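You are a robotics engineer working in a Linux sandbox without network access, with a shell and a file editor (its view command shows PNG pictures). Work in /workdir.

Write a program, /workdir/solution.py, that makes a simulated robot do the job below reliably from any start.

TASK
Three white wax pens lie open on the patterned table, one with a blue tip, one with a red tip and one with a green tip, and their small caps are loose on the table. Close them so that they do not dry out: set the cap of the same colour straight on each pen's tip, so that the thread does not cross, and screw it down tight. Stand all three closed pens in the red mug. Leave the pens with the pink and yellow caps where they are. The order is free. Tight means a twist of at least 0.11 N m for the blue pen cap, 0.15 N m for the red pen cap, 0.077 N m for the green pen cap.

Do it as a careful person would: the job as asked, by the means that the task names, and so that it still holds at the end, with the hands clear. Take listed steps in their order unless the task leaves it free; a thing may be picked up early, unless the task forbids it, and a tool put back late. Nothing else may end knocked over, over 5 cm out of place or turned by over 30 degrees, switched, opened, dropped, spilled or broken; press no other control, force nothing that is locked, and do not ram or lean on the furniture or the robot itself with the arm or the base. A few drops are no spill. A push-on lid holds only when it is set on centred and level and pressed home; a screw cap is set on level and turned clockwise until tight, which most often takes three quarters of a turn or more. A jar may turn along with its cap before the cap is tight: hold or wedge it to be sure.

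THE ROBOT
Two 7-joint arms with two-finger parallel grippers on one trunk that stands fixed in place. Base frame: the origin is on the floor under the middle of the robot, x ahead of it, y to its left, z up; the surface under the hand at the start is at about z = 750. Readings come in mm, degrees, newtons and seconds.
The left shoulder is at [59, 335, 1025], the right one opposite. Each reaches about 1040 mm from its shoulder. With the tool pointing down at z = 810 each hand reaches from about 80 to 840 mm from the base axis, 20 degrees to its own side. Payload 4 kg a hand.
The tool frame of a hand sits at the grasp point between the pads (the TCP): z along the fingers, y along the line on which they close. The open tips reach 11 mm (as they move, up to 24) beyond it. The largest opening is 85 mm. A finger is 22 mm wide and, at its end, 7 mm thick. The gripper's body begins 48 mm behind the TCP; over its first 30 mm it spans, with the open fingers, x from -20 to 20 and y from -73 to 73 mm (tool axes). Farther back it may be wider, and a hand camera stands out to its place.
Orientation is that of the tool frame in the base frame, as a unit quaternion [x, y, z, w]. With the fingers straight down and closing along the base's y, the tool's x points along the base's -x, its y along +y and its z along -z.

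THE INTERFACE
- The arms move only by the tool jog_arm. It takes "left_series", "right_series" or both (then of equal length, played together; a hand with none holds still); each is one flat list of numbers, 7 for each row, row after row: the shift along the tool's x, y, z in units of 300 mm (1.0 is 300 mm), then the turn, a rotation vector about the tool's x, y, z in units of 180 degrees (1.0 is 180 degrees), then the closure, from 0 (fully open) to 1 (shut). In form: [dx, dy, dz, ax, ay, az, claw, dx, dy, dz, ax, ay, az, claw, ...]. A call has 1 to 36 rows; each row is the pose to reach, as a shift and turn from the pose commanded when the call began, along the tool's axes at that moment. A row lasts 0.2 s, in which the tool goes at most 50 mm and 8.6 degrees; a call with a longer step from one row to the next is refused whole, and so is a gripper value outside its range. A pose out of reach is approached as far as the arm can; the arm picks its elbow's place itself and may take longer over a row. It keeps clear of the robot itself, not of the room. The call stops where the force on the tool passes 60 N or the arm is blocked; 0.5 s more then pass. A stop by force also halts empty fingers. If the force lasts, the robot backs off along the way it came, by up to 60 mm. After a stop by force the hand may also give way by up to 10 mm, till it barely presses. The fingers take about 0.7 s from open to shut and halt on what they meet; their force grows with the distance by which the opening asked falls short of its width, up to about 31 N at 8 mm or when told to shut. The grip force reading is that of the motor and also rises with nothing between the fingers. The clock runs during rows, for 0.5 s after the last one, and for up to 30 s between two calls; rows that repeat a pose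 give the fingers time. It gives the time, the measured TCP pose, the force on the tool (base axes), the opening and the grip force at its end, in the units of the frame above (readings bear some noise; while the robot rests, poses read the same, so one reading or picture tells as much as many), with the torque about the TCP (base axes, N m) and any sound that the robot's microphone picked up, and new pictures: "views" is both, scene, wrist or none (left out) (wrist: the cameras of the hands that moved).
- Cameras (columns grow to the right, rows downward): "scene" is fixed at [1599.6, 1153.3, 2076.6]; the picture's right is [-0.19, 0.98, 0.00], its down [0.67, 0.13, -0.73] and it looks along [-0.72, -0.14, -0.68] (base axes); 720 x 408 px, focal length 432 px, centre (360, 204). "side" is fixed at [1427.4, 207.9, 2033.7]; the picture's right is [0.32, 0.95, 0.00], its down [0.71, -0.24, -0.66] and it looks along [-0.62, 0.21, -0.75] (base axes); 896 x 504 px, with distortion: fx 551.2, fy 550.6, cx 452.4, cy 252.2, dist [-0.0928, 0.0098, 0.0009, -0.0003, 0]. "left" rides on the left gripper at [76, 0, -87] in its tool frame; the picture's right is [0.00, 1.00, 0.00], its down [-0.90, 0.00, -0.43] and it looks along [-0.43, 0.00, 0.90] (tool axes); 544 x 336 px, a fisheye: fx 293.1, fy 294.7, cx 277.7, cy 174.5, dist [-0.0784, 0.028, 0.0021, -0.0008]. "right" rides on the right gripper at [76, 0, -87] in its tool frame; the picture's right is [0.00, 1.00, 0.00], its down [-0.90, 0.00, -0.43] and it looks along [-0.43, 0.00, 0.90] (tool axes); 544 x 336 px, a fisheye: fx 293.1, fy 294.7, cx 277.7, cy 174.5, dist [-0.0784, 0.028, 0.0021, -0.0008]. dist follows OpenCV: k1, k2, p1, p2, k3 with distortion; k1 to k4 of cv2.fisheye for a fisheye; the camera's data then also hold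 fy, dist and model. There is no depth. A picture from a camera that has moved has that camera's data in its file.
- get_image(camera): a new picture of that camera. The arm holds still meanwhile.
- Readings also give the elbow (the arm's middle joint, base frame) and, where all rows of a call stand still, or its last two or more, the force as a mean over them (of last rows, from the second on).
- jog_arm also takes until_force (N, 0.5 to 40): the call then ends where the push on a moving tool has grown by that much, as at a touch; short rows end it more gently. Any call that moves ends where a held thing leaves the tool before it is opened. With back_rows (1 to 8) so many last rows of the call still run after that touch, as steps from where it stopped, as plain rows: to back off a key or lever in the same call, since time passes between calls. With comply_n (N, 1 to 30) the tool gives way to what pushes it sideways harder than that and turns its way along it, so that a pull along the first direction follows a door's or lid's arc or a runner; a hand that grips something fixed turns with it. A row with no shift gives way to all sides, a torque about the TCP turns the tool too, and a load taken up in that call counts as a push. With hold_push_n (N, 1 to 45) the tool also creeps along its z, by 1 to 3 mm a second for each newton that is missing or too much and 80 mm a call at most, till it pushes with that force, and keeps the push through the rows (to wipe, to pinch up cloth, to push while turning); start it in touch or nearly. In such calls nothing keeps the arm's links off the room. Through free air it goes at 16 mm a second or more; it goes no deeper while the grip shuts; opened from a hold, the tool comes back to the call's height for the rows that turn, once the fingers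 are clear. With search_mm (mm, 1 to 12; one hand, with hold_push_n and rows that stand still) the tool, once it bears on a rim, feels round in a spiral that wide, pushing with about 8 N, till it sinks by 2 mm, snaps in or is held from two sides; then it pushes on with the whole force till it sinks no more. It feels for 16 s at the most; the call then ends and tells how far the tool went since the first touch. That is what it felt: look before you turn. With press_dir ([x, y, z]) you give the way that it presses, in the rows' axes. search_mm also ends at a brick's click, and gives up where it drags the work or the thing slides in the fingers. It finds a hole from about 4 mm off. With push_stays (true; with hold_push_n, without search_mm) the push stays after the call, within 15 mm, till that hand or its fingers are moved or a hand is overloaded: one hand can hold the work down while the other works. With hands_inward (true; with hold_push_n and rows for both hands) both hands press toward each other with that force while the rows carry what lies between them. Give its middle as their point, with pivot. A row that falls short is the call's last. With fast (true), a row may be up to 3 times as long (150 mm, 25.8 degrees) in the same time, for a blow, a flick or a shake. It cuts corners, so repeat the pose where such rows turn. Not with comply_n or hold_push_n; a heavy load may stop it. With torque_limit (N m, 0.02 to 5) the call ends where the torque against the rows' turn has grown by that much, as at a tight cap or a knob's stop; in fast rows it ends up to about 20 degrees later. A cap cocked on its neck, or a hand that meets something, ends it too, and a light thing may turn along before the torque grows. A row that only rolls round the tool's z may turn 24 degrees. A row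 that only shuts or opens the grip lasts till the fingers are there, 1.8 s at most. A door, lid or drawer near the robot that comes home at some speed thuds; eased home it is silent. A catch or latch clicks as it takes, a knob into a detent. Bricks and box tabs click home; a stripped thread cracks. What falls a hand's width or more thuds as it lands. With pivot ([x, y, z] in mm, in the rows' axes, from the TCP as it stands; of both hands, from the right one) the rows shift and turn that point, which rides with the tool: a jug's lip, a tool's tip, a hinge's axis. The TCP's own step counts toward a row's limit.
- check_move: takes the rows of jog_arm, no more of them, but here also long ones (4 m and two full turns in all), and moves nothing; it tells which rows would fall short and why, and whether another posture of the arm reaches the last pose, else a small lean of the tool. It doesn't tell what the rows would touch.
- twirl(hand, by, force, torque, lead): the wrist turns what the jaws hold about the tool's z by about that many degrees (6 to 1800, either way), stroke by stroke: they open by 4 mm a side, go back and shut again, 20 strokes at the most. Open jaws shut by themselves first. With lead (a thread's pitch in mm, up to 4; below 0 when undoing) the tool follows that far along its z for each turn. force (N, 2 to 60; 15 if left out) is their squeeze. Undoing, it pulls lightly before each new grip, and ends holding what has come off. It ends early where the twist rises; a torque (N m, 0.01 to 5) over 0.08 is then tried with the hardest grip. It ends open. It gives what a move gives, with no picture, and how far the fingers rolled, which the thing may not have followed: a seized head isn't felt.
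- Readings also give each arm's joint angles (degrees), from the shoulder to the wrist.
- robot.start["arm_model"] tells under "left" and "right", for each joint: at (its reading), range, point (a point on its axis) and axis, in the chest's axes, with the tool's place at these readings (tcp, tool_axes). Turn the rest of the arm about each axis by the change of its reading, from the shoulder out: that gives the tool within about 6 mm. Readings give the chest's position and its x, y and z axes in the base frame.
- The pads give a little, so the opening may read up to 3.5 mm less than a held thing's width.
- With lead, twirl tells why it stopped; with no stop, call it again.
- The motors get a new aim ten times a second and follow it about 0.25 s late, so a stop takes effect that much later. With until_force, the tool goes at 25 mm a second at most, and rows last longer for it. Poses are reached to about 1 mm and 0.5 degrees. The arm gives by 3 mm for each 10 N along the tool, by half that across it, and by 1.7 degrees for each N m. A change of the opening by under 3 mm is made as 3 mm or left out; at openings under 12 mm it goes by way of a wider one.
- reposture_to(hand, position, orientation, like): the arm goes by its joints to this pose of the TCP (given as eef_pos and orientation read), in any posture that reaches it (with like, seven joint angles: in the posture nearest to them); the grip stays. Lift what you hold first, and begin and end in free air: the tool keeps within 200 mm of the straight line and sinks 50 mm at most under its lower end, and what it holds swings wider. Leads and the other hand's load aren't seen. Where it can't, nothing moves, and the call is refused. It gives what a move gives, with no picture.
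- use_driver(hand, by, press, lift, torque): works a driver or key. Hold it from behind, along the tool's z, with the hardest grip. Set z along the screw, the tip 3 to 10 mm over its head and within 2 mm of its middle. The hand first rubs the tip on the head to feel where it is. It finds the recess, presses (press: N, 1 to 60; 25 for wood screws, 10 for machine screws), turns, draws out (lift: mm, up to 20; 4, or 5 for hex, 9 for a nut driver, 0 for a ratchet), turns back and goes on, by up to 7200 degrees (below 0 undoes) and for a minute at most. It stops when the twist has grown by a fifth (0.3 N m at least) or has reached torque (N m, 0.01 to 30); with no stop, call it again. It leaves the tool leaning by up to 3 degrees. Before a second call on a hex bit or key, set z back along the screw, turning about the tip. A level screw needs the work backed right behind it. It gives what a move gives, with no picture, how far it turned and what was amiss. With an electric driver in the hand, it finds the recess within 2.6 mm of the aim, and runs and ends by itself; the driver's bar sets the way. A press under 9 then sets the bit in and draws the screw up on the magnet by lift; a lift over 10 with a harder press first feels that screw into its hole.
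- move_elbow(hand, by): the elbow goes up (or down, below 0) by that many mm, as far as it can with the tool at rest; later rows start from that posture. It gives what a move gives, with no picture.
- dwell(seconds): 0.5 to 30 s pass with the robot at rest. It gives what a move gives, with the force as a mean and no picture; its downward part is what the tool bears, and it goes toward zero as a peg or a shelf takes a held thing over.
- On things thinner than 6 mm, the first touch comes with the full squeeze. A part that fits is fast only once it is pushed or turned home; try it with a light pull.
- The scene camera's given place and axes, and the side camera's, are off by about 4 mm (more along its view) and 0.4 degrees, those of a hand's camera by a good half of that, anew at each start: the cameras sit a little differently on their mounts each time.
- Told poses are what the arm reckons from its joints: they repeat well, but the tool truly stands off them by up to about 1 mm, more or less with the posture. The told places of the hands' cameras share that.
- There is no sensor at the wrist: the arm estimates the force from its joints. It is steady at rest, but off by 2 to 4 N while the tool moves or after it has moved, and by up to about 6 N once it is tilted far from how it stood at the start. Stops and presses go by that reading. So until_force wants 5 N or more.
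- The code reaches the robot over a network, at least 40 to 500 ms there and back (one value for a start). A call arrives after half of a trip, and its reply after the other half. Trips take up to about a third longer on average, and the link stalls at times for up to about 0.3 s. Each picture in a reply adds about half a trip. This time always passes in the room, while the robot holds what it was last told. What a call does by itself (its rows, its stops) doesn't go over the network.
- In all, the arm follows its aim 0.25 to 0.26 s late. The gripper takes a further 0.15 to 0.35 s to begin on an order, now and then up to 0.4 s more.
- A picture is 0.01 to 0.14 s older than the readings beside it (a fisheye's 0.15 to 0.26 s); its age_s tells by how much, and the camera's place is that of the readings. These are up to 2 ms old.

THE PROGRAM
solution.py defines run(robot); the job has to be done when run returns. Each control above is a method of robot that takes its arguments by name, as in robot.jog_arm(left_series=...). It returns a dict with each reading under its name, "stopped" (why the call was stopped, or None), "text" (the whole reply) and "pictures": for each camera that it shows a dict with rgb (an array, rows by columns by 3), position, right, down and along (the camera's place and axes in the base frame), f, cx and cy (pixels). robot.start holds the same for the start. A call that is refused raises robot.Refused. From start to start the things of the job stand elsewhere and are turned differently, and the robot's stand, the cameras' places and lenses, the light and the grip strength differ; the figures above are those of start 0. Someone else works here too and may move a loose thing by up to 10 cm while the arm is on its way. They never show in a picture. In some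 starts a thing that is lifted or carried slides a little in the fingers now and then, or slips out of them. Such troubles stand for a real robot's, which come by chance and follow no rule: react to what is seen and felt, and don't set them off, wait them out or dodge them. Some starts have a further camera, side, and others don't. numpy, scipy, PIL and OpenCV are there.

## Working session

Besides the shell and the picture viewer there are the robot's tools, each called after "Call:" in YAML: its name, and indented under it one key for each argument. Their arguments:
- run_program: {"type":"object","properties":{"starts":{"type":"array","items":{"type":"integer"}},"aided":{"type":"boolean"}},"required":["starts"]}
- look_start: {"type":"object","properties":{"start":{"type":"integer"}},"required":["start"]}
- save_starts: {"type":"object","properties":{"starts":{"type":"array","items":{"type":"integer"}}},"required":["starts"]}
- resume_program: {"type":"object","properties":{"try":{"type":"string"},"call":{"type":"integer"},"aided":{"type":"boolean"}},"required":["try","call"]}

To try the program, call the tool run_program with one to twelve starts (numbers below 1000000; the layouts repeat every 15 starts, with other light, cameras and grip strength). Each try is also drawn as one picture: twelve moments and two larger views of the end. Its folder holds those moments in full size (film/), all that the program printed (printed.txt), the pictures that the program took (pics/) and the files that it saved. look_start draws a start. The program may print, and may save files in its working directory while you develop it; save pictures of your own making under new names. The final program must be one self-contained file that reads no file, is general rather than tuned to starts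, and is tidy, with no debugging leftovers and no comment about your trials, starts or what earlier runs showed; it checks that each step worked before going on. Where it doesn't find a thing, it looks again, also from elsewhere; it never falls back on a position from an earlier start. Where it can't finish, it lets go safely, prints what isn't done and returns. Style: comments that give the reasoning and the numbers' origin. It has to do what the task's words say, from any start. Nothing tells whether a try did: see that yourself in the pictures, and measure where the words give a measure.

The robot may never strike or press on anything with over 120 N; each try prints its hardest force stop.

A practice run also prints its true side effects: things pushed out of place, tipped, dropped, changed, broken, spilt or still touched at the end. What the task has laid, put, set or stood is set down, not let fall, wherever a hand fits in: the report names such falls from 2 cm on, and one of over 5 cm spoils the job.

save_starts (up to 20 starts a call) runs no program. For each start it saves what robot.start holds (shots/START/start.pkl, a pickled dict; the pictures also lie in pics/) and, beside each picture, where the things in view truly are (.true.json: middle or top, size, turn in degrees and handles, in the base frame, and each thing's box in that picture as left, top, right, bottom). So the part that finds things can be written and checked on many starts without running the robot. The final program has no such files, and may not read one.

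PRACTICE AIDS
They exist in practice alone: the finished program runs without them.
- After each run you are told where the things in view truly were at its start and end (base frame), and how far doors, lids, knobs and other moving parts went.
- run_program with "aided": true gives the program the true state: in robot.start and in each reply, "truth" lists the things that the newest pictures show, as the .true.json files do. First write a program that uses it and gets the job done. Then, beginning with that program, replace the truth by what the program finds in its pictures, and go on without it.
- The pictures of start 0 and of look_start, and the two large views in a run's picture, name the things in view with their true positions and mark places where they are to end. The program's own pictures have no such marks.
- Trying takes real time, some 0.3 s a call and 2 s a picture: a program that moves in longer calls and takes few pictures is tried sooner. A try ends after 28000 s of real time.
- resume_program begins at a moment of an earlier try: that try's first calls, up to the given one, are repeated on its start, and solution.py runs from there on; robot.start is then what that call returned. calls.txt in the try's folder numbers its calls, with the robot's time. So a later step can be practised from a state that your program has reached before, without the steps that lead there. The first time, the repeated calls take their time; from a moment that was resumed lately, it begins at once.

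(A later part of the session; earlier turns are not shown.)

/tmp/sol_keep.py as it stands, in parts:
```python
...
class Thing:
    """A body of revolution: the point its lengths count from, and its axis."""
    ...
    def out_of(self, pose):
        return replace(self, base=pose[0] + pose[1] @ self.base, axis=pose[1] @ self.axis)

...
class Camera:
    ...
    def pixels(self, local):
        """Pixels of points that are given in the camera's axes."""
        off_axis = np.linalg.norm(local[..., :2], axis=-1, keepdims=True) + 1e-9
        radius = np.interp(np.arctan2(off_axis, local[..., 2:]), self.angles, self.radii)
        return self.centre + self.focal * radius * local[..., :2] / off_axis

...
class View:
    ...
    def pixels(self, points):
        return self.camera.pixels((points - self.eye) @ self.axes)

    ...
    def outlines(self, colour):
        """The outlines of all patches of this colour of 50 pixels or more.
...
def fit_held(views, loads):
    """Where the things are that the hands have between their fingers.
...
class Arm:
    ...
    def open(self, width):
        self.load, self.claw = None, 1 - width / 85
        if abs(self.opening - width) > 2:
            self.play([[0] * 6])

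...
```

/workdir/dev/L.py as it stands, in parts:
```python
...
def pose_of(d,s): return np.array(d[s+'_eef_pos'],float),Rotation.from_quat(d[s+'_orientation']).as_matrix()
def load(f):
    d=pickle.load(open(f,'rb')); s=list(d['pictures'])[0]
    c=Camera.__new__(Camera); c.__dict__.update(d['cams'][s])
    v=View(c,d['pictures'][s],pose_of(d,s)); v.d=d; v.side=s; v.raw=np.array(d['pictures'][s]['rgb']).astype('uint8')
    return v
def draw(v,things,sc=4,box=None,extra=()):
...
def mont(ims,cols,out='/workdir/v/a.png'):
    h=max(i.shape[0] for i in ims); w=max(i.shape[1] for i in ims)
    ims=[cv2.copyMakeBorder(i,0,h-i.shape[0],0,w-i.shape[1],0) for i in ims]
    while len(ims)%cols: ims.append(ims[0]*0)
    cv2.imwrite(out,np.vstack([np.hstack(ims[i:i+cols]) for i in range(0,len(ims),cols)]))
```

```bash
cd /workdir && grep -h "load True" runs/012_start{1,2,3,5,6,8,9,10,12,13}/printed.txt | sed -E 's/.*True (\w+) (open pen|cap).*ERR (\[[^]]*\]).*tilt ([0-9]+) in hand (.*)/\1 \2 \3 t\4 \5/' | paste - - | cut -c1-200; cat > dev/w3.py <<'EOF'
from L import *
for s in [1,2,3,5,6,8,9,10,12,13]:
    out=[]
    for f in sorted(glob.glob(f'/workdir/runs/012_start{s}/p*.pkl')):
        d=pickle.load(open(f,'rb'))
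        l=d['loads']['right']
        if l and l['kind']=='closed pen' and 'right' in d['pictures']:
            p,R=pose_of(d,'right'); c=l['colour']
            a=(np.array(d['T'][c+' pen cap']['centre'])-p)@R; b=(np.array(d['T'][c+' wax pen']['centre'])-p)@R
            out.append(f"{c[0]}{f[-7:-4]}:{a[0]:.0f},{a[2]:.0f},t{d['T'][c+' wax pen']['tilt']}")
    print(s,' '.join(out[:14]))
EOF
cd dev; python3 w3.py
```

```text
green open pen [-0.4 -0.8  0. ] t0 [-41.6   0.   16.3] [89.7 -0.   0.3]	green cap [0.1 0.8 2. ] t0 [ 0.4 -0.  31.5] [  1.9  -0.  -88.1]
blue open pen [-0.5 -0.7 -0.5] t8 [-42.2  -0.   11.1] [81.3  0.   8.7]	blue cap [-0.4  0.5  2.1] t0 [ 0.6 -0.  31.8] [  2.2  -0.  -87.8]
red open pen [ 0.5  0.  -0.4] t0 [-41.9   0.   15.5] [89.6 -0.   0.4]	red cap [2.4 0.6 4.4] t0 [ 1.4 -0.  29.2] [  3.9   0.  -86.1]
green open pen [-0.3 -1.1  0.2] t0 [-43.2   0.   16.8] [89.7 -0.   0.3]	green cap [-0.3  0.3  0.4] t0 [ 0.6 -0.  33.5] [  0.7  -0.  -89.3]
blue open pen [-0.4 -2.5  0.1] t16 [-41.4   0.    8.6] [74.5 -0.  15.5]	blue cap [-0.4  0.8  0.5] t1 [-0.1  0.  32.8] [  0.6  -0.  -89.4]
red open pen [-0.1 -2.   0.4] t0 [-42.1  -0.   17.8] [89.1  0.  -0.9]	red cap [-0.3  0.6  0.4] t0 [ 0.1  0.  32.6] [  1.2  -0.  -88.8]
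green open pen [-0.1 -0.7  0.9] t0 [-42.2  -0.   17. ] [89.7  0.  -0.3]	green cap [-1.1  0.5  1.5] t0 [ 0.6 -0.  32.5] [  2.2  -0.  -87.8]
blue open pen [ 0.1 -2.3  0.8] t20 [-40.2  -0.    5.2] [70.3  0.  19.7]	blue cap [-2.8  1.1  3. ] t0 [ 2.1 -0.  31.1] [  4.6  -0.  -85.4]
red open pen [ 0.4 -1.8  0.1] t0 [-42.   0.  19.] [89. -0. -1.]	red cap [2.3 0.6 3.8] t0 [ 1.3  0.  29.5] [  5.  -0. -85.]
green open pen [-0.3 -1.7 -0.3] t2 [-43.    0.   17.1] [88.3 -0.   1.7]	green cap [-0.3 -0.1 -0.6] t0 [-0.6 -0.  30.5] [  0.4  -0.  -89.6]
blue open pen [-0.5 -2.7 -1.1] t16 [-41.6   0.    7.1] [74.4 -0.  15.6]	blue cap [-0.5  0.9 -0.5] t1 [ 0.1 -0.  32.3] [  2.4  -0.  -87.6]
red open pen [-0.3 -1.5 -0.9] t0 [-43.3   0.   15.7] [89.4 -0.   0.6]	red cap [-0.5  0.4  1.2] t0 [-0.1  0.  31.9] [  1.8  -0.  -88.2]
green open pen [0.5 0.2 0.2] t0 [-41.8   0.   15.5] [89.9 -0.   0.1]	green cap [-0.1  0.1  0.1] t0 [-0.5  0.  33.8] [ -0.4  -0.  -89.6]
blue open pen [ 0.  -1.5 -0.5] t20 [-40.2  -0.    4.5] [70.5  0.  19.5]	blue cap [0.7 0.4 0.5] t0 [-0.5  0.  31.9] [  1.3  -0.  -88.7]
red open pen [ 0.7 -0.8 -0. ] t0 [-41.6   0.   16.9] [89.1 -0.  -0.9]	red cap [0.1 0.6 0.7] t0 [-0.5  0.  32.6] [  0.9  -0.  -89.1]
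green open pen [-0.2 -2.2  0.2] t0 [-42.2   0.   19.3] [88.7 -0.  -1.3]	green cap [-0.4  0.5  0.1] t0 [-0.2  0.  32.7] [  1.  -0. -89.]
blue open pen [-0.  -1.2  0.4] t24 [-38.3   0.    1.9] [65.5  0.  24.5]	blue cap [-0.3  0.  -0.4] t0 [ 0.6  0.  34. ] [  0.4  -0.  -89.6]
red open pen [-0.1 -1.   0.3] t0 [-41.7   0.   17.8] [88.7 -0.  -1.3]	red cap [-0.1 -0.6 -0.8] t0 [-0.7  0.  33.6] [  0.1  -0.  -89.9]
green open pen [-0.5 -0.7  0.2] t0 [-42.2   0.   16.7] [88.9 -0.   1.1]	green cap [-0.5  0.3  1.2] t1 [-0.   0.  31.2] [  1.8   0.  -88.2]
blue open pen [ 0.2 -1.3 -0. ] t12 [-41.9   0.    9.4] [78.1 -0.  11.9]	blue cap [0.1 0.4 0.5] t0 [-0.2  0.  32.2] [  0.9  -0.  -89.1]
red open pen [-0.1 -0.5  0.1] t0 [-41.9  -0.   16.7] [89.9  0.  -0.1]	red cap [0.  0.5 1.4] t0 [-0.5  0.  32. ] [  1.2  -0.  -88.8]
red open pen [-0.3 -1.1  0.2] t0 [-41.9  -0.   17.8] [89.2  0.  -0.8]	red cap [-0.7  0.8  1.7] t0 [ 1.4  0.  32.1] [  1.  -0. -89.]
red open pen [ 0.1  0.  -0.3] t0 [-42.2   0.   15.5] [89.2 -0.   0.8]	red cap [-1.7  0.2  1.6] t2 [ 1.4  0.  31.7] [  2.3  -0.  -87.7]
green open pen [-0.6 -1.   0.4] t0 [-42.6   0.   16.1] [89.9  0.   0.1]	green cap [ 0.6 -0.8 -0.6] t1 [-0.6 -0.  34.8] [ -0.8   0.  -89.2]
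blue open pen [ 0.4  0.9 -0.3] t12 [-40.5   0.    5.6] [76.5 -0.  13.5]	blue cap [-2.   0.1  1.8] t0 [ 0.4 -0.  32.3] [  4.3  -0.  -85.7]
red open pen [ 0.5 -1.   0.6] t1 [-41.4   0.   16.1] [89.6  0.   0.4]	red cap [-0.1 -0.8 -1.1] t0 [-0.4 -0.  34.2] [ -0.   0. -90.]
green open pen [-0.5 -1.3 -1.6] t0 [-43.1   0.   17.3] [89.2 -0.   0.8]	green cap [-0.7  0.6  0.9] t0 [ 0.4 -0.  31.7] [  2.3  -0.  -87.7]
blue open pen [-0.3 -0.9 -1.3] t3 [-41.8   0.   14.5] [86.8 -0.   3.2]	blue cap [-0.2  0.9  0.3] t0 [ 0.2 -0.  32.6] [ -0.1   0.  -89.9]
red open pen [ 0.1 -0.7 -1.5] t0 [-42.3   0.   15.7] [89. -0.  1.]	red cap [-0.3  0.6  1.2] t0 [-2.2 -0.  32.4] [  2.8  -0.  -87.2]
green open pen [-0.3 -1.  -0.5] t1 [-41.4   0.   18.2] [89.8  0.   0.2]	green cap [-0.1  1.2  1. ] t0 [-0.6 -0.  32.1] [  0.5  -0.  -89.5]
blue open pen [0.3 1.8 0.6] t24 [-36.5  -0.   -1.5] [64.7  0.  25.3]	blue cap [-1.6  1.4  2.4] t0 [ 0.7 -0.  31.1] [  4.  -0. -86.]
red open pen [ 0.5 -1.6  0.5] t0 [-42.2   0.   19.1] [89.  0. -1.]	red cap [0.5 0.1 0.6] t0 [-0.2 -0.  32.2] [ -0.7  -0.  -89.3]
1 g059:1,20,t1 g095:0,20,t0 g101:0,21,t1 g105:-1,21,t1 b169:1,19,t8 b175:0,19,t1 b179:0,19,t1 r240:0,22,t1 r246:-1,21,t2 r250:-0,21,t1
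2 g059:0,20,t1 g063:1,19,t1 g067:-0,19,t1 b136:-0,20,t13 b140:-1,21,t2 b144:-1,20,t1 r211:1,20,t0 r215:1,20,t1 r219:2,20,t1 r225:1,20,t1 r229:1,19,t1 r234:1,20,t0 r237:1,20,t1 r241:1,19,t0
3 g062:0,19,t1 g066:-0,18,t1 g070:-1,19,t1 b135:-1,20,t20 b139:-1,19,t1 b143:1,20,t1 r202:0,20,t1 r206:-0,20,t1 r210:0,20,t1
5 g059:-1,18,t2 g063:-0,18,t0 g067:-0,18,t0 b139:-1,18,t15 b143:-1,19,t1 b147:1,18,t1 r206:0,18,t0 r241:-1,18,t7 r245:-1,18,t1 r249:-1,18,t1
6 g065:-1,19,t2 g069:-1,18,t0 g073:-0,18,t0 b146:-1,19,t20 b150:-0,19,t0 b154:-1,19,t0 r213:0,20,t1 r217:1,20,t2 r221:0,19,t2
8 g059:0,19,t2 g063:1,19,t1 g067:-0,19,t1 b134:0,20,t21 b138:0,20,t1 b142:-0,20,t1 r204:0,19,t2 r208:0,20,t2 r212:1,20,t2
9 g065:-0,21,t1 g069:-0,21,t1 g073:-0,21,t0 b138:-1,21,t6 b142:0,21,t2 b146:-0,21,t1 r245:-0,20,t1 r249:-0,20,t1 r253:0,19,t1
10 g062:-0,20,t1 g066:0,20,t1 g070:-0,20,t1 b136:0,19,t10 b140:-1,20,t1 b144:-0,19,t0 r203:-0,20,t0 r207:0,20,t1 r211:-0,20,t0
12 g083:0,21,t3 g087:-0,20,t1 g091:-0,20,t1 b190:-0,20,t0 b194:0,20,t2 b198:0,19,t2 r257:0,19,t0 r261:1,19,t1 r265:1,19,t1
13 g062:-1,20,t1 g066:0,20,t1 g070:-0,20,t1 b139:0,19,t20 b143:-0,19,t1 b147:-0,19,t1 r209:-0,21,t0 r213:-0,20,t0 r217:-1,20,t0
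```

```bash
cd /workdir && grep -A26 -m1 "stand_in_mug \['red" runs/012_start2/printed.txt | sed -E 's/\[ *-?[0-9]+( +-?[0-9]+){6}\]//g; s/like//' | cut -c1-170; grep foot runs/012_start2/printed.txt; for s in 6 9 12; do echo S $s; grep -E "mouth" runs/012_start$s/printed.txt | awk '{printf "%s%s/%s/%s  ", $2,$4,$6,$8} END{print ""}'; done;  grep -hE "^   closed|twirl" runs/012_start*/printed.txt | sed -E 's/.*rolled: ([0-9.]+) strokes: ([0-9]+).*(torque|$).*/R\1/; s/ +closed ([0-9]+\.[0-9])[0-9]* ([0-9]+\.[0-9]).*/\1,\2/' | tr '\n' ' '
```

```text
== stand_in_mug ['red'] {} cpu 33 real 902
  [213] 394.9 jog_arm r [ 479.8   46.  1010.1] op 60.4 22.0 F [ 0.9  1.5 -0.2] 
  [214] 396.7 reposture_to r [ 556.9  -90.3 1009.9] op 60.4 22.0 F [0.  2.3 0.2]   
  [215] picture right
      see red mug [ 556.6 -225.7  845. ] axis [0.0, 0.0, 1.0] m 0.90 ERR [ 0.6 -1.7 88. ] yaw -16.0 tilt None
   in mug [ 556.6 -225.7  750. ] {'green': array([-17.9,  11.7, 105. ]), 'blue': array([  1. , -14.1, 105. ])}
  [216] 401.5 jog_arm r [ 564.4 -215.1 1009.9] op 60.4 22.0 F [0.4 2.4 0.7] 
  [217] 405.1 jog_arm r [ 565.1 -215.6  949.2] op 60.4 22.0 F [0.4 1.7 0.9] 
  [218] 408.6 jog_arm r [ 568.5 -211.2  893.6] op 60.4 22.0 F [1.5 1.  0.3]  stopped in row 14 (right hand): the force on the tool changed by as much as was asked; the co
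  [219] picture right
   foot [ 569.2 -210.2  774.7] True teal 0.0
the red pen met something on its way into the mug
== back_off [] {} cpu 34 real 934
  [220] 410.4 dwell r [ 568.2 -211.4  893.4] op 60.4 22.0 F [ 0.5  2.9 -0.4] 
  [221] 412.2 jog_arm r [ 569.1 -211.8  943.5] op 60.4 22.0 F [ 0.6  0.5 -0.9] 
  [222] 413.8 jog_arm l [491.4 198.7 879.6] op 40.3 22.0 F [ 0.1 -0.1  1.7] 
== stand_in_mug ['red'] {} cpu 34 real 943
  [223] 415.2 jog_arm r [ 568.3 -211.8 1010.2] op 40.3 22.0 F [-0.6  1.1 -0.3] 
  [224] 420.9 reposture_to r [ 556.8  -90.7 1010.1] op 40.3 22.0 F [ 1.   0.4 -1. ]   
  [225] picture right
      see red mug [ 557.2 -224.6  845. ] axis [0.0, 0.0, 1.0] m 0.89 ERR [ 1.2 -0.6 88. ] yaw -16.0 tilt None
   in mug [ 557.2 -224.6  750. ] {'green': array([-18.4,  11.3, 105. ]), 'blue': array([  0.7, -14.2, 105. ])}
  [226] 426.8 jog_arm r [ 570.1 -221.9 1009.8] op 40.3 22.0 F [0.9 1.6 0.2] 
  [227] 430.4 jog_arm r [ 569.8 -222.8  949. ] op 40.3 22.0 F [0.7 2.1 0.1] 
  [228] 433.7 jog_arm r [ 576.1 -221.7  895. ] op 40.3 22.0 F [0.5 0.8 2.4]  stopped in row 13 (right hand): the force on the tool changed by as much as was asked; the co
  [229] picture right
   foot [ 577.6 -221.9  776.1] True teal 0.0
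   foot [ 538.4 -213.7  758. ] False teal 0.0
   foot [ 556.7 -245.6  758.2] False teal 0.0
   foot [ 569.2 -210.2  774.7] True teal 0.0
   foot [ 577.6 -221.9  776.1] True teal 0.0
   foot [ 558.1 -211.4  872.8] True teal 0.0
   foot [ 544.9 -232.6  872.7] True teal 0.0
   foot [ 569.6 -231.6  872.9] True teal 0.0
   foot [ 551.9 -237.4  872.7] True teal 0.0
   foot [ 543.9 -223.   872.6] True teal 0.0
   foot [ 547.5 -214.7  872.8] True teal 0.0
   foot [ 570.2 -211.4  776.1] True teal 0.0
   foot [ 576.2 -221.3  776.3] True teal 0.0
S 6
118.0:1.10/0.70/1.0  101.0:0.33/0.64/2.3  101.0:0.56/0.84/0.4  101.0:-0.14/0.39/0.5  94.5:-0.59/0.52/1.3  87.3:0.70/0.18/0.9  118.0:-0.45/0.91/1.4  101.0:-0.51/1.12/0.7  101.0:0.23/0.23/0.4  94.5:-0.27/0.59/0.4  87.3:0.59/0.18/0.3  118.0:0.49/0.62/1.7  101.0:0.51/0.26/1.8  94.5:-0.80/0.30/1.9  87.3:0.13/0.30/2.5  
S 9
118.0:-0.41/1.45/1.0  101.0:-0.06/0.73/1.3  101.0:-0.13/0.91/0.4  101.0:-0.18/0.22/0.3  94.5:-0.35/0.72/1.6  87.3:0.59/0.49/0.8  118.0:-0.10/1.94/0.2  101.0:-0.22/0.27/2.0  94.5:-0.37/0.40/2.6  87.3:0.45/0.56/1.2  118.0:-0.99/0.92/2.1  101.0:0.58/0.62/0.4  101.0:-0.60/0.64/0.9  101.0:0.30/0.81/0.2  101.0:-0.05/0.60/0.1  101.0:-0.13/0.66/0.5  118.0:-2.28/0.59/2.1  101.0:0.17/0.57/0.6  94.5:-0.19/0.35/2.0  87.3:0.81/0.40/1.4  
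S 12
118.0:-2.85/3.06/1.7  101.0:0.32/0.80/0.0  101.0:0.10/0.46/0.2  94.5:5.12/3.12/2.4  94.5:-0.31/5.27/1.5  94.5:-1.57/4.43/1.2  94.5:1.42/2.53/0.7  94.5:-0.16/1.18/1.8  87.3:3.93/1.52/2.9  87.3:1.62/1.16/0.9  118.0:-0.64/1.54/0.5  101.0:0.00/1.24/0.1  101.0:0.07/0.70/0.2  101.0:-0.76/0.98/0.3  101.0:0.57/0.75/0.3  101.0:-0.46/0.55/0.2  94.5:5.60/3.78/1.7  94.5:-1.45/4.75/0.8  94.5:-1.23/5.04/1.1  94.5:-1.83/4.52/1.1  94.5:0.90/1.47/1.3  87.3:3.98/1.89/1.6  87.3:0.65/0.88/2.3  118.0:-1.74/1.93/2.1  101.0:0.16/0.38/0.7  94.5:-0.05/1.03/1.6  87.3:0.27/0.26/2.1  
86.4,2.8 R72.0 85.7,3.5 85.6,1.3 R2.0 85.5,1.1 86.7,1.2 R72.0 86.0,1.4 86.2,4.8 R72.0 85.0,5.7 86.7,2.5 R72.0 85.7,1.5 87.1,0.6 R73.0 85.8,1.0 86.6,2.7 R153.0 85.5,2.6 86.2,2.2 R72.0 85.2,0.2 85.5,6.0 R98.0 84.3,4.6 86.5,1.6 R96.0 85.5,1.6 87.0,2.8 R71.0 85.4,1.1 86.7,0.5 R72.0 85.5,0.1 86.7,0.2 R72.0 86.2,1.2 85.6,2.0 R72.0 85.0,0.9 86.6,2.2 R72.0 85.4,2.8 86.7,0.9 R74.0 85.8,2.0 86.6,2.1 R72.0 85.6,2.4 86.1,2.2 R72.0 85.4,0.9 86.4,0.4 R71.0 85.7,0.3 86.6,2.0 R72.0 85.5,0.9 86.2,2.2 R72.0 85.3,2.5 86.8,2.1 R71.0 86.1,0.8 86.9,0.7 R72.0 86.1,1.9 87.1,0.8 R73.0 86.3,1.7 86.4,0.6 R72.0 85.6,0.4 86.5,1.0 R2.0 86.4,1.0 87.2,0.0 R72.0 86.3,1.9 86.9,1.3 R71.0 86.2,0.7 86.3,2.4 R72.0 85.4,1.1 85.9,2.4 R71.0 85.1,2.6 86.7,0.5 R95.0 85.8,1.0 85.7,2.5 R72.0 85.3,5.1 85.9,0.9 R72.0 85.3,1.3 86.6,2.2 R73.0 85.9,1.6 87.5,0.4 R72.0 86.0,2.0 
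```

```bash
cd /workdir/dev && cat > w4.py <<'EOF'
from L import *
import sys
for r in sys.argv[1:]:
    last={}; out=[]
    for f in sorted(glob.glob(f'{r}/p*.pkl')):
        d=pickle.load(open(f,'rb'))
        for n,t in d['T'].items():
            c=np.array(t.get('centre',t.get('top')),float)
            if n in last and np.linalg.norm(c-last[n])>3 and c[2]<800 and last[n][2]<800: out.append(f'{f[-7:-4]} {n} {c-last[n]}')
            last[n]=c
    print(r[-8:],out)
EOF
python3 w4.py ../runs/012_start* ../runs/011_*; sed -n '/set_cap_on \[.green/,/tighten/p' ../runs/012_start12/printed.txt | sed -E 's/\[ *-?[0-9]+( +-?[0-9]+){6}\]//g; s/like//' | grep -v picture | cut -c1-180 | head -34
```

```text
2_start1 ['017 napkin scrap [-30.  19.   0.]', '031 napkin scrap [ 25. -44.   0.]', '032 napkin scrap [ 5. 25.  0.]', '045 napkin scrap [ -5. -25.   0.]', '059 napkin scrap [ 5. 25.  0.]', '084 napkin scrap [ -5. -25.   0.]', '095 napkin scrap [ 5. 25.  0.]', '111 napkin scrap [-30.  19.   0.]', '113 napkin scrap [ 30. -19.   0.]', '124 napkin scrap [ -5. -25.   0.]', '139 napkin scrap [ 5. 25.  0.]', '155 napkin scrap [ -5. -25.   0.]', '169 napkin scrap [ 5. 25.  0.]', '187 cotton bud [-111.  234.   -7.]', '226 napkin scrap [ -5. -25.   0.]', '240 napkin scrap [ 5. 25.  0.]']
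_start10 ['031 napkin scrap [ 30. -19.   0.]', '066 napkin scrap [-30.  19.   0.]', '081 napkin scrap [ 30. -19.   0.]', '081 cotton bud [ 111. -234.    7.]', '094 napkin scrap [ -5. -24.   0.]', '108 napkin scrap [ 5. 24.  0.]', '140 napkin scrap [-30.  19.   0.]', '140 cotton bud [-111.  234.   -7.]', '175 napkin scrap [ 30. -19.   0.]', '207 napkin scrap [-30.  19.   0.]']
_start11 ['025 napkin scrap [-13. -42.   0.]', '031 napkin scrap [13. 42.  0.]', '076 napkin scrap [ -5. -25.   0.]', '080 napkin scrap [ -8. -17.   0.]', '080 cotton bud [ 111. -234.    7.]', '082 napkin scrap [13. 42.  0.]', '093 napkin scrap [ -5. -25.   0.]', '096 napkin scrap [-25.  44.   0.]', '109 cotton bud [-111.  234.   -7.]', '125 napkin scrap [ 30. -19.   0.]', '255 napkin scrap [-13. -42.   0.]', '257 napkin scrap [13. 42.  0.]', '261 napkin scrap [-13. -42.   0.]', '263 napkin scrap [13. 42.  0.]', '266 napkin scrap [-13. -42.   0.]', '269 cotton bud [29. 50.  0.]', '282 napkin scrap [13. 42.  0.]', '408 napkin scrap [ -5. -25.   0.]', '414 napkin scrap [ 5. 25.  0.]', '468 napkin scrap [ -5. -25.   0.]', '474 napkin scrap [ 5. 25.  0.]', '509 napkin scrap [-13. -42.   0.]', '509 cotton bud [-29. -50.   0.]']
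_start12 ['025 napkin scrap [-30.  19.   0.]', '031 napkin scrap [ 25. -43.   0.]', '069 napkin scrap [ 5. 24.  0.]', '083 napkin scrap [ -5. -24.   0.]', '087 cotton bud [-111.  234.   -7.]', '098 napkin scrap [ -8. -18.   0.]', '102 napkin scrap [ 8. 18.  0.]', '102 cotton bud [ 111. -234.    7.]', '104 napkin scrap [ 5. 24.  0.]', '115 napkin scrap [-30.  19.   0.]', '118 napkin scrap [ 25. -43.   0.]', '129 napkin scrap [ 5. 24.  0.]', '130 napkin scrap [ -5. -24.   0.]', '133 napkin scrap [ 5. 24.  0.]', '139 napkin scrap [ -5. -24.   0.]', '176 napkin scrap [ 5. 24.  0.]', '190 napkin scrap [ -5. -24.   0.]', '194 cotton bud [-111.  234.   -7.]', '229 napkin scrap [ 5. 24.  0.]', '230 napkin scrap [ -5. -24.   0.]', '233 napkin scrap [ 5. 24.  0.]', '239 napkin scrap [ -5. -24.   0.]', '243 napkin scrap [ 5. 24.  0.]', '257 napkin scrap [ -5. -24.   0.]']
_start13 ['025 napkin scrap [-30.  19.   0.]', '031 napkin scrap [ 30. -19.   0.]', '048 napkin scrap [ -5. -24.   0.]', '062 napkin scrap [ 5. 24.  0.]', '080 napkin scrap [-30.  19.   0.]', '080 cotton bud [ 111. -234.    7.]', '083 napkin scrap [ 30. -19.   0.]', '083 cotton bud [-111.  234.   -7.]', '094 napkin scrap [ -5. -24.   0.]', '108 napkin scrap [ 5. 24.  0.]', '125 napkin scrap [ -5. -24.   0.]', '139 napkin scrap [ 5. 24.  0.]', '195 napkin scrap [ -5. -24.   0.]', '209 napkin scrap [ 5. 24.  0.]']
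2_start2 ['025 napkin scrap [-30.  19.   0.]', '031 napkin scrap [ 30. -19.   0.]', '045 napkin scrap [ -5. -25.   0.]', '059 napkin scrap [ 5. 25.  0.]', '074 napkin scrap [-30.  19.   0.]', '078 napkin scrap [ 17. -61.   0.]', '078 cotton bud [ 111. -234.    7.]', '080 napkin scrap [13. 42.  0.]', '092 napkin scrap [ -5. -25.   0.]', '109 napkin scrap [ 5. 25.  0.]', '122 napkin scrap [ -5. -25.   0.]', '136 napkin scrap [ 5. 25.  0.]', '140 cotton bud [-111.  234.   -7.]', '177 napkin scrap [ -5. -25.   0.]', '178 napkin scrap [ 5. 25.  0.]', '197 napkin scrap [ -5. -25.   0.]', '211 napkin scrap [ 5. 25.  0.]', '294 napkin scrap [-13. -42.   0.]']
2_start3 ['025 napkin scrap [-17.  61.   0.]', '031 napkin scrap [ 30. -19.   0.]', '080 napkin scrap [-30.  19.   0.]', '082 napkin scrap [ 30. -19.   0.]', '093 napkin scrap [-30.  19.   0.]', '096 napkin scrap [ 30. -19.   0.]', '107 napkin scrap [ -5. -25.   0.]', '108 napkin scrap [ 5. 25.  0.]', '121 napkin scrap [ -5. -25.   0.]', '135 napkin scrap [ 5. 25.  0.]', '160 cotton bud [29. 50.  0.]', '206 cotton bud [-29. -50.   0.]']
2_start4 ['025 napkin scrap [-17.  61.   0.]', '031 napkin scrap [ 30. -19.   0.]', '048 napkin scrap [ -5. -25.   0.]', '062 napkin scrap [ 5. 25.  0.]', '077 napkin scrap [-30.  19.   0.]', '081 napkin scrap [ 17. -61.   0.]', '081 cotton bud [ 111. -234.    7.]', '083 napkin scrap [13. 42.  0.]', '094 napkin scrap [ -5. -25.   0.]', '108 napkin scrap [ 5. 25.  0.]', '125 napkin scrap [ -5. -25.   0.]', '139 napkin scrap [ 5. 25.  0.]', '143 cotton bud [-111.  234.   -7.]', '184 napkin scrap [-30.  19.   0.]', '195 napkin scrap [ 25. -44.   0.]', '196 napkin scrap [ 5. 25.  0.]', '213 napkin scrap [ -5. -25.   0.]', '217 napkin scrap [ 5. 25.  0.]', '229 napkin scrap [ -5. -25.   0.]', '232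 napkin scrap [ 5. 25.  0.]', '237 napkin scrap [ -5. -25.   0.]', '241 napkin scrap [ 5. 25.  0.]', '242 napkin scrap [ -5. -25.   0.]', '251 napkin scrap [-25.  44.   0.]', '264 napkin scrap [ 25. -44.   0.]', '265 napkin scrap [ 5. 25.  0.]', '279 napkin scrap [ -5. -25.   0.]', '283 napkin scrap [ 5. 25.  0.]', '292 napkin scrap [ -5. -25.   0.]', '295 napkin scrap [ 5. 25.  0.]', '322 napkin scrap [ -5. -25.   0.]', '329 napkin scrap [ 5. 25.  0.]', '343 napkin scrap [ -5. -25.   0.]', '347 napkin scrap [ 5. 25.  0.]', '360 napkin scrap [ -5. -25.   0.]']
2_start5 ['025 napkin scrap [-30.  19.   0.]', '031 napkin scrap [ 30. -19.   0.]', '045 napkin scrap [ -5. -25.   0.]', '059 napkin scrap [ 5. 25.  0.]', '063 napkin scrap [ -5. -25.   0.]', '067 napkin scrap [ -8. -17.   0.]', '077 napkin scrap [-17.  61.   0.]', '077 cotton bud [ 111. -234.    7.]', '080 napkin scrap [ 30. -19.   0.]', '080 cotton bud [-111.  234.   -7.]', '083 cotton bud [ 111. -234.    7.]', '091 stained paper towel [ 1. -3.  2.]', '091 plain candle [ 1. -7.  0.]', '091 napkin scrap [ -5. -25.   0.]', '105 napkin scrap [ 5. 25.  0.]', '125 napkin scrap [ -5. -25.   0.]', '139 napkin scrap [ 5. 25.  0.]', '143 napkin scrap [ -5. -25.   0.]', '143 cotton bud [-111.  234.   -7.]', '147 napkin scrap [ -8. -17.   0.]', '178 napkin scrap [13. 42.  0.]', '192 napkin scrap [ -5. -25.   0.]', '206 napkin scrap [ 5. 25.  0.]', '218 napkin scrap [ -5. -25.   0.]', '229 napkin scrap [ 5. 25.  0.]', '230 napkin scrap [ -5. -25.   0.]', '241 napkin scrap [ 5. 25.  0.]', '245 napkin scrap [ -5. -25.   0.]', '245 cotton bud [29. 50.  0.]', '256 napkin scrap [-25.  44.   0.]']
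2_start6 ['025 napkin scrap [-30.  19.   0.]', '031 napkin scrap [ 30. -19.   0.]', '051 napkin scrap [ -5. -25.   0.]', '065 napkin scrap [ 5. 25.  0.]', '082 cotton bud [ 111. -234.    7.]', '096 napkin scrap [-30.  19.   0.]', '096 cotton bud [-111.  234.   -7.]', '102 napkin scrap [ 17. -61.   0.]', '104 napkin scrap [ 8. 17.  0.]', '115 napkin scrap [ 5. 25.  0.]', '132 napkin scrap [ -5. -25.   0.]', '146 napkin scrap [ 5. 25.  0.]', '185 napkin scrap [ -5. -25.   0.]', '186 napkin scrap [ 5. 25.  0.]', '199 napkin scrap [ -5. -25.   0.]', '213 napkin scrap [ 5. 25.  0.]']
2_start8 ['025 napkin scrap [-30.  19.   0.]', '031 napkin scrap [ 30. -19.   0.]', '045 napkin scrap [ -5. -25.   0.]', '059 napkin scrap [ 5. 25.  0.]', '086 napkin scrap [-30.  19.   0.]', '086 cotton bud [ 111. -234.    7.]', '094 napkin scrap [ 25. -44.   0.]', '101 napkin scrap [ 5. 25.  0.]', '120 napkin scrap [ -5. -25.   0.]', '134 napkin scrap [ 5. 25.  0.]', '138 cotton bud [-111.  234.   -7.]', '167 napkin scrap [-30.  19.   0.]', '173 napkin scrap [ 25. -44.   0.]', '174 napkin scrap [ 5. 25.  0.]', '190 napkin scrap [ -5. -25.   0.]', '204 napkin scrap [ 5. 25.  0.]']
2_start9 ['051 napkin scrap [ 30. -19.   0.]', '065 napkin scrap [-30.  19.   0.]', '083 napkin scrap [ 17. -61.   0.]', '083 cotton bud [ 111. -234.    7.]', '085 napkin scrap [13. 42.  0.]', '096 napkin scrap [-30.  19.   0.]', '099 napkin scrap [ 30. -19.   0.]', '117 napkin scrap [-30.  19.   0.]', '124 napkin scrap [ 30. -19.   0.]', '138 napkin scrap [-30.  19.   0.]', '142 cotton bud [-111.  234.   -7.]', '179 cotton bud [29. 50.  0.]', '204 napkin scrap [ 17. -61.   0.]', '207 napkin scrap [-17.  61.   0.]', '231 napkin scrap [ 30. -19.   0.]', '245 napkin scrap [-30.  19.   0.]', '249 cotton bud [  82. -284.    7.]']
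1_start0 ['031 napkin scrap [ 30. -19.   0.]', '063 napkin scrap [-30.  19.   0.]', '079 napkin scrap [ 30. -19.   0.]', '079 cotton bud [ 111. -234.    7.]', '096 napkin scrap [ -5. -25.   0.]', '110 napkin scrap [ 5. 25.  0.]', '139 napkin scrap [-30.  19.   0.]', '139 cotton bud [-111.  234.   -7.]', '161 cotton bud [29. 50.  0.]', '164 cotton bud [-29. -50.   0.]', '175 napkin scrap [ 30. -19.   0.]', '207 napkin scrap [-30.  19.   0.]']
1_start7 ['009 napkin scrap [ 17. -61.   0.]', '017 napkin scrap [-17.  61.   0.]', '031 napkin scrap [ 25. -44.   0.]', '074 napkin scrap [-25.  44.   0.]', '078 cotton bud [ 111. -234.    7.]', '080 napkin scrap [ 30. -19.   0.]', '091 napkin scrap [ -5. -25.   0.]', '094 napkin scrap [-25.  44.   0.]', '099 napkin scrap [ 25. -44.   0.]', '106 napkin scrap [ 5. 25.  0.]', '137 cotton bud [-111.  234.   -7.]', '159 cotton bud [29. 50.  0.]', '167 napkin scrap [-30.  19.   0.]', '173 napkin scrap [ 30. -19.   0.]', '174 napkin scrap [ -5. -25.   0.]', '190 napkin scrap [ 5. 25.  0.]', '198 napkin scrap [ -5. -25.   0.]', '205 cotton bud [-29. -50.   0.]']
== set_cap_on ['green'] {} cpu 12 real 127
      load True green open pen [478.5 144.7 892.4] axis [-0.0, -0.01, 1.0] m 0.98 ERR [-0.5 -1.3 -1.6] yaw 11.0 tilt 0 in hand [-43.1   0.   17.3] [89.2 -0.   0.8]
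      load True green cap [358.3 -69.4 862.9] axis [-0.03, 0.01, 1.0] m 0.97 ERR [-0.7  0.6  0.9] yaw -90.0 tilt 0 in hand [ 0.4 -0.  31.7] [  2.3  -0.  -87.7]
  [27] 63.7 jog_arm r [ 359.4  -69.9 1009.1] op 21.6 21.9 F [0.1 0.4 0.2] 
  [28] 66.4 reposture_to r [ 480.3   40.2 1009.6] op 21.6 21.9 F [-1.1 -1.2  0.7]   
  [29] 68.3 jog_arm l [479.5  59.4 880.5] op 21.6 21.9 F [1.7 4.7 2.5] 
  [30] 70.1 jog_arm r [479.5  40.1 986.6] op 21.6 21.9 F [-0.1 -0.8  1. ] 
      sight green open pen [479.   43.4 893.5] axis [0.01, -0.0, 1.0] m 1.00 ERR [-0.   0.4 -0.5] yaw 10.0 tilt 0 in hand [-42.5  -0.4  15.8] [89.5 -0.3  0.4]
      sight green cap [479.   40.  967.1] axis [0.03, -0.01, 1.0] m 0.98 ERR [ 0.   0.  -0.9] yaw -80.0 tilt 2 in hand [-0.5 -0.3 33.5] [  0.5   0.1 -89.5]
   mouth 118.0: high -2.85 off 3.06 tilt 1.7
  [33] 73.0 jog_arm r [479.8  44.  973.2] op 21.6 21.9 F [ 0.7 -0.6  0.8] 
      sight green open pen [479.2  43.6 894. ] axis [0.01, -0.01, 1.0] m 1.00 ERR [ 0.2  0.6 -0. ] yaw 10.0 tilt 0 in hand [-42.1  -0.6  15.4] [89.4 -0.3  0.5]
      sight green cap [480.   43.9 953.8] axis [0.01, -0.01, 1.0] m 0.98 ERR [-0.  -0.1 -0.2] yaw -80.0 tilt 1 in hand [-0.6 -0.2 33.4] [  0.5   0.  -89.5]
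   mouth 101.0: high 0.32 off 0.80 tilt 0.0
  [36] 75.9 jog_arm r [478.9  43.3 972.8] op 21.6 21.9 F [0.3 0.  0.5] 
      sight green open pen [479.2  43.7 893.8] axis [0.0, -0.01, 1.0] m 1.00 ERR [ 0.2  0.7 -0.2] yaw 10.0 tilt 0 in hand [-42.2  -0.7  15.3] [89.4 -0.3  0.6]
      sight green cap [479.   43.2 953.4] axis [0.01, -0.0, 1.0] m 0.98 ERR [ 0.   0.2 -0.6] yaw -80.0 tilt 1 in hand [-0.5 -0.2 33.4] [  0.4   0.1 -89.6]
   mouth 101.0: high 0.10 off 0.46 tilt 0.2
  [39] 79.2 jog_arm r [479.5  42.7 966.1] op 21.6 21.9 F [-0.8 -0.7  1.1] 
      sight green open pen [479.4  42.5 892.3] axis [0.01, 0.03, 1.0] m 1.00 ERR [ 0.4 -0.5 -1.7] yaw 10.0 tilt 0 in hand [-43.8  -1.   18.4] [88.6 -0.3 -1.4]
      sight green cap [476.5  42.8 950.4] axis [-0.02, 0.0, 1.0] m 0.96 ERR [-2.5 -0.2  2.4] yaw -80.0 tilt 1 in hand [ 2.3 -0.4 29.7] [  2.2   0.3 -87.7]
   mouth 94.5: high 5.12 off 3.12 tilt 2.4
  [42] 82.9 jog_arm r [481.7  44.3 960.3] op 21.6 21.9 F [-2.2 -0.7  0.6] 
      sight green open pen [480.2  42.4 894.4] axis [0.02, 0.04, 1.0] m 1.00 ERR [ 0.2 -0.6 -0.6] yaw 10.0 tilt 1 in hand [-41.7  -0.5  19.7] [87.9 -0.3 -2.1]
      sight green cap [475.8  44.2 947.1] axis [0.01, 0.02, 1.0] m 0.97 ERR [-5.2  0.2  6.1] yaw -80.0 tilt 1 in hand [ 4.8 -0.3 27.4] [  2.1  -0.1 -87.9]
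   mouth 94.5: high -0.31 off 5.27 tilt 1.5
  [45] 89.4 jog_arm r [481.6  44.5 960.1] op 21.6 21.9 F [-2.7 -0.4 -0.8] 
  [46] 91.3 jog_arm r [485.5  45.9 960.2] op 21.6 21.9 F [-7.5  0.6 -1.5] 
      sight green open pen [482.9  43.4 895.2] axis [0.02, 0.05, 1.0] m 1.00 ERR [-0.1 -0.6  0.2] yaw 11.0 tilt 2 in hand [-41.2  -0.3  19.8] [87.5 -0.1 -2.5]
      sight green cap [479.8  45.6 946.7] axis [0.02, 0.03, 1.0] m 0.97 ERR [-4.2  0.6  5.7] yaw -80.0 tilt 3 in hand [ 4.4 -0.3 27.8] [  2.  -0. -88.]
   mouth 94.5: high -1.57 off 4.43 tilt 1.2
  [49] 97.5 jog_arm r [485.4  46.  960.2] op 21.6 21.9 F [-6.3 -0.2 -1.2] 
  [50] 99.3 jog_arm r [488.6  46.9 962.1] op 21.6 21.9 F [-8.4 -0.6 -0.3] 
      sight green open pen [484.2  43.7 894. ] axis [0.02, 0.05, 1.0] m 1.00 ERR [ 0.2 -1.3  0. ] yaw 10.0 tilt 2 in hand [-41.6  -0.7  19.9] [87.1  0.  -2.9]
```

```bash
cd /workdir/dev && cat > w5.py <<'EOF'
from L import *
ims=[]
for f in sys.argv[1:]:
    v=load('/workdir/runs/'+f+'.pkl'); col=v.d['loads']['left']['colour']
    pen=Thing(**v.d['loads']['left']).out_of(pose_of(v.d,'left'))
    c=v.pixels(pen.at(98))
    ims.append(draw(v,[],3,(*c,65),v.outlines(col)))
    v.raw=np.uint8(np.clip(v.tints[col],0,1.3)*190)[...,None].repeat(3,2)
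    ims.append(draw(v,[],3,(*c,65)))
mont(ims,4)
EOF
python3 w5.py 012_start12/p037 012_start12/p038 012_start12/p040 012_start12/p041 012_start12/p043 012_start12/p044
```

```text
(no output)
```

View /workdir/v/a.png

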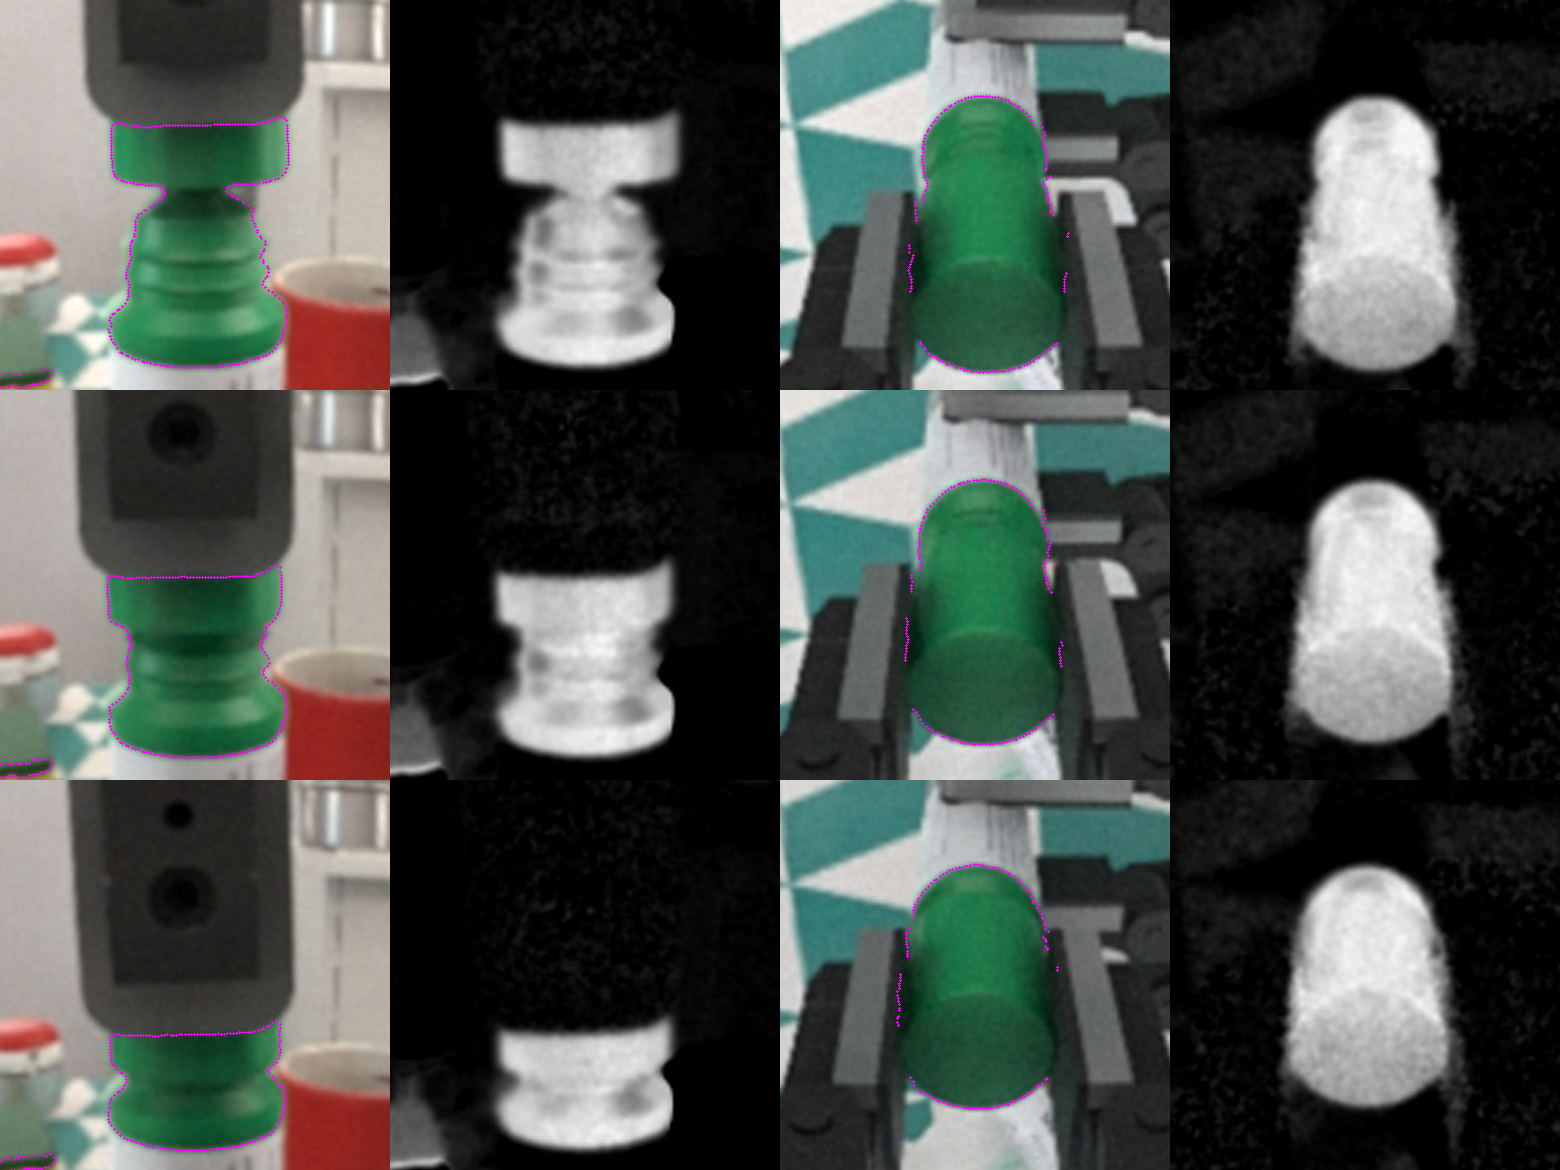

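```bash
cd /workdir/dev && cat > w6.py <<'EOF'
from L import *
ims=[]
for r,n in [(a.split(':')[0],int(a.split(':')[1])) for a in sys.argv[1:]]:
    l=load(f'/workdir/runs/{r}/p{n:03d}.pkl'); rr=load(f'/workdir/runs/{r}/p{n+1:03d}.pkl'); d=l.d
    pen=replace(Thing(**d['loads']['left']),kind='open pen'); col=pen.colour
    cap=Thing(**d['loads']['right']) if d['loads']['right'] else Thing('cap',col,np.array([0,0,33.]),-UP)
    pl,pr=pose_of(d,'left'),pose_of(d,'right')
    th,e=fit_held({'left':l,'right':rr},{'left':(pl,pen,HELD),'right':(pr,cap,HELD if d['loads']['right'] else LOOSE)})
    print(e,th['left'].base,th['left'].axis,th['right'].base,th['right'].axis,l.camera.place,rr.camera.place)
    finger=np.array(list(itertools.product((-14,14),np.sign((l.eye-pr[0])@pr[1][:,1])*np.array([11,18]),(-20,25))))
    ims.append(draw(l,[th['left'].out_of(pl),th['right'].out_of((pr[0]-e,pr[1]))],4,(*l.pixels(pen.out_of(pl).at(98)),48),l.outlines(col)+[l.pixels(pr[0]+np.linspace(finger[3],finger[7],30)@pr[1].T)]))
    ims.append(draw(rr,[th['left'].out_of((pl[0]+e,pl[1])),th['right'].out_of(pr)],4,(*rr.pixels(pen.out_of(pl).at(102)),48),rr.outlines(col)))
mont(ims,4)
EOF
python3 w6.py 012_start12:37 012_start12:40 012_start12:43 012_start9:199
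```

```text
[1.23 1.35 0.49] [-42.73   0.44  16.73] [ 1.   -0.    0.01] [-0.51 -0.16 33.39] [ 0.01  0.   -1.  ] [ 76.79   0.68 -87.63] [ 78.12  -2.36 -86.98]
[ 1.47  0.51 -1.63] [-42.14   0.46  19.1 ] [ 1.   -0.   -0.02] [ 2.26 -0.37 29.71] [ 0.04  0.01 -1.  ] [ 76.79   0.68 -87.63] [ 78.12  -2.36 -86.98]
[0.63 0.36 0.17] [-41.93   0.13  20.09] [ 1.   -0.   -0.04] [ 4.81 -0.28 27.43] [ 0.04 -0.   -1.  ] [ 76.79   0.68 -87.63] [ 78.12  -2.36 -86.98]Traceback (most recent call last):
  File "/workdir/dev/w6.py", line 4, in <module>
    l=load(f'/workdir/runs/{r}/p{n:03d}.pkl'); rr=load(f'/workdir/runs/{r}/p{n+1:03d}.pkl'); d=l.d
  File "/workdir/dev/L.py", line 7, in load
    d=pickle.load(open(f,'rb')); s=list(d['pictures'])[0]
                  ~~~~^^^^^^^^
FileNotFoundError: [Errno 2] No such file or directory: '/workdir/runs/012_start9/p199.pkl'
```

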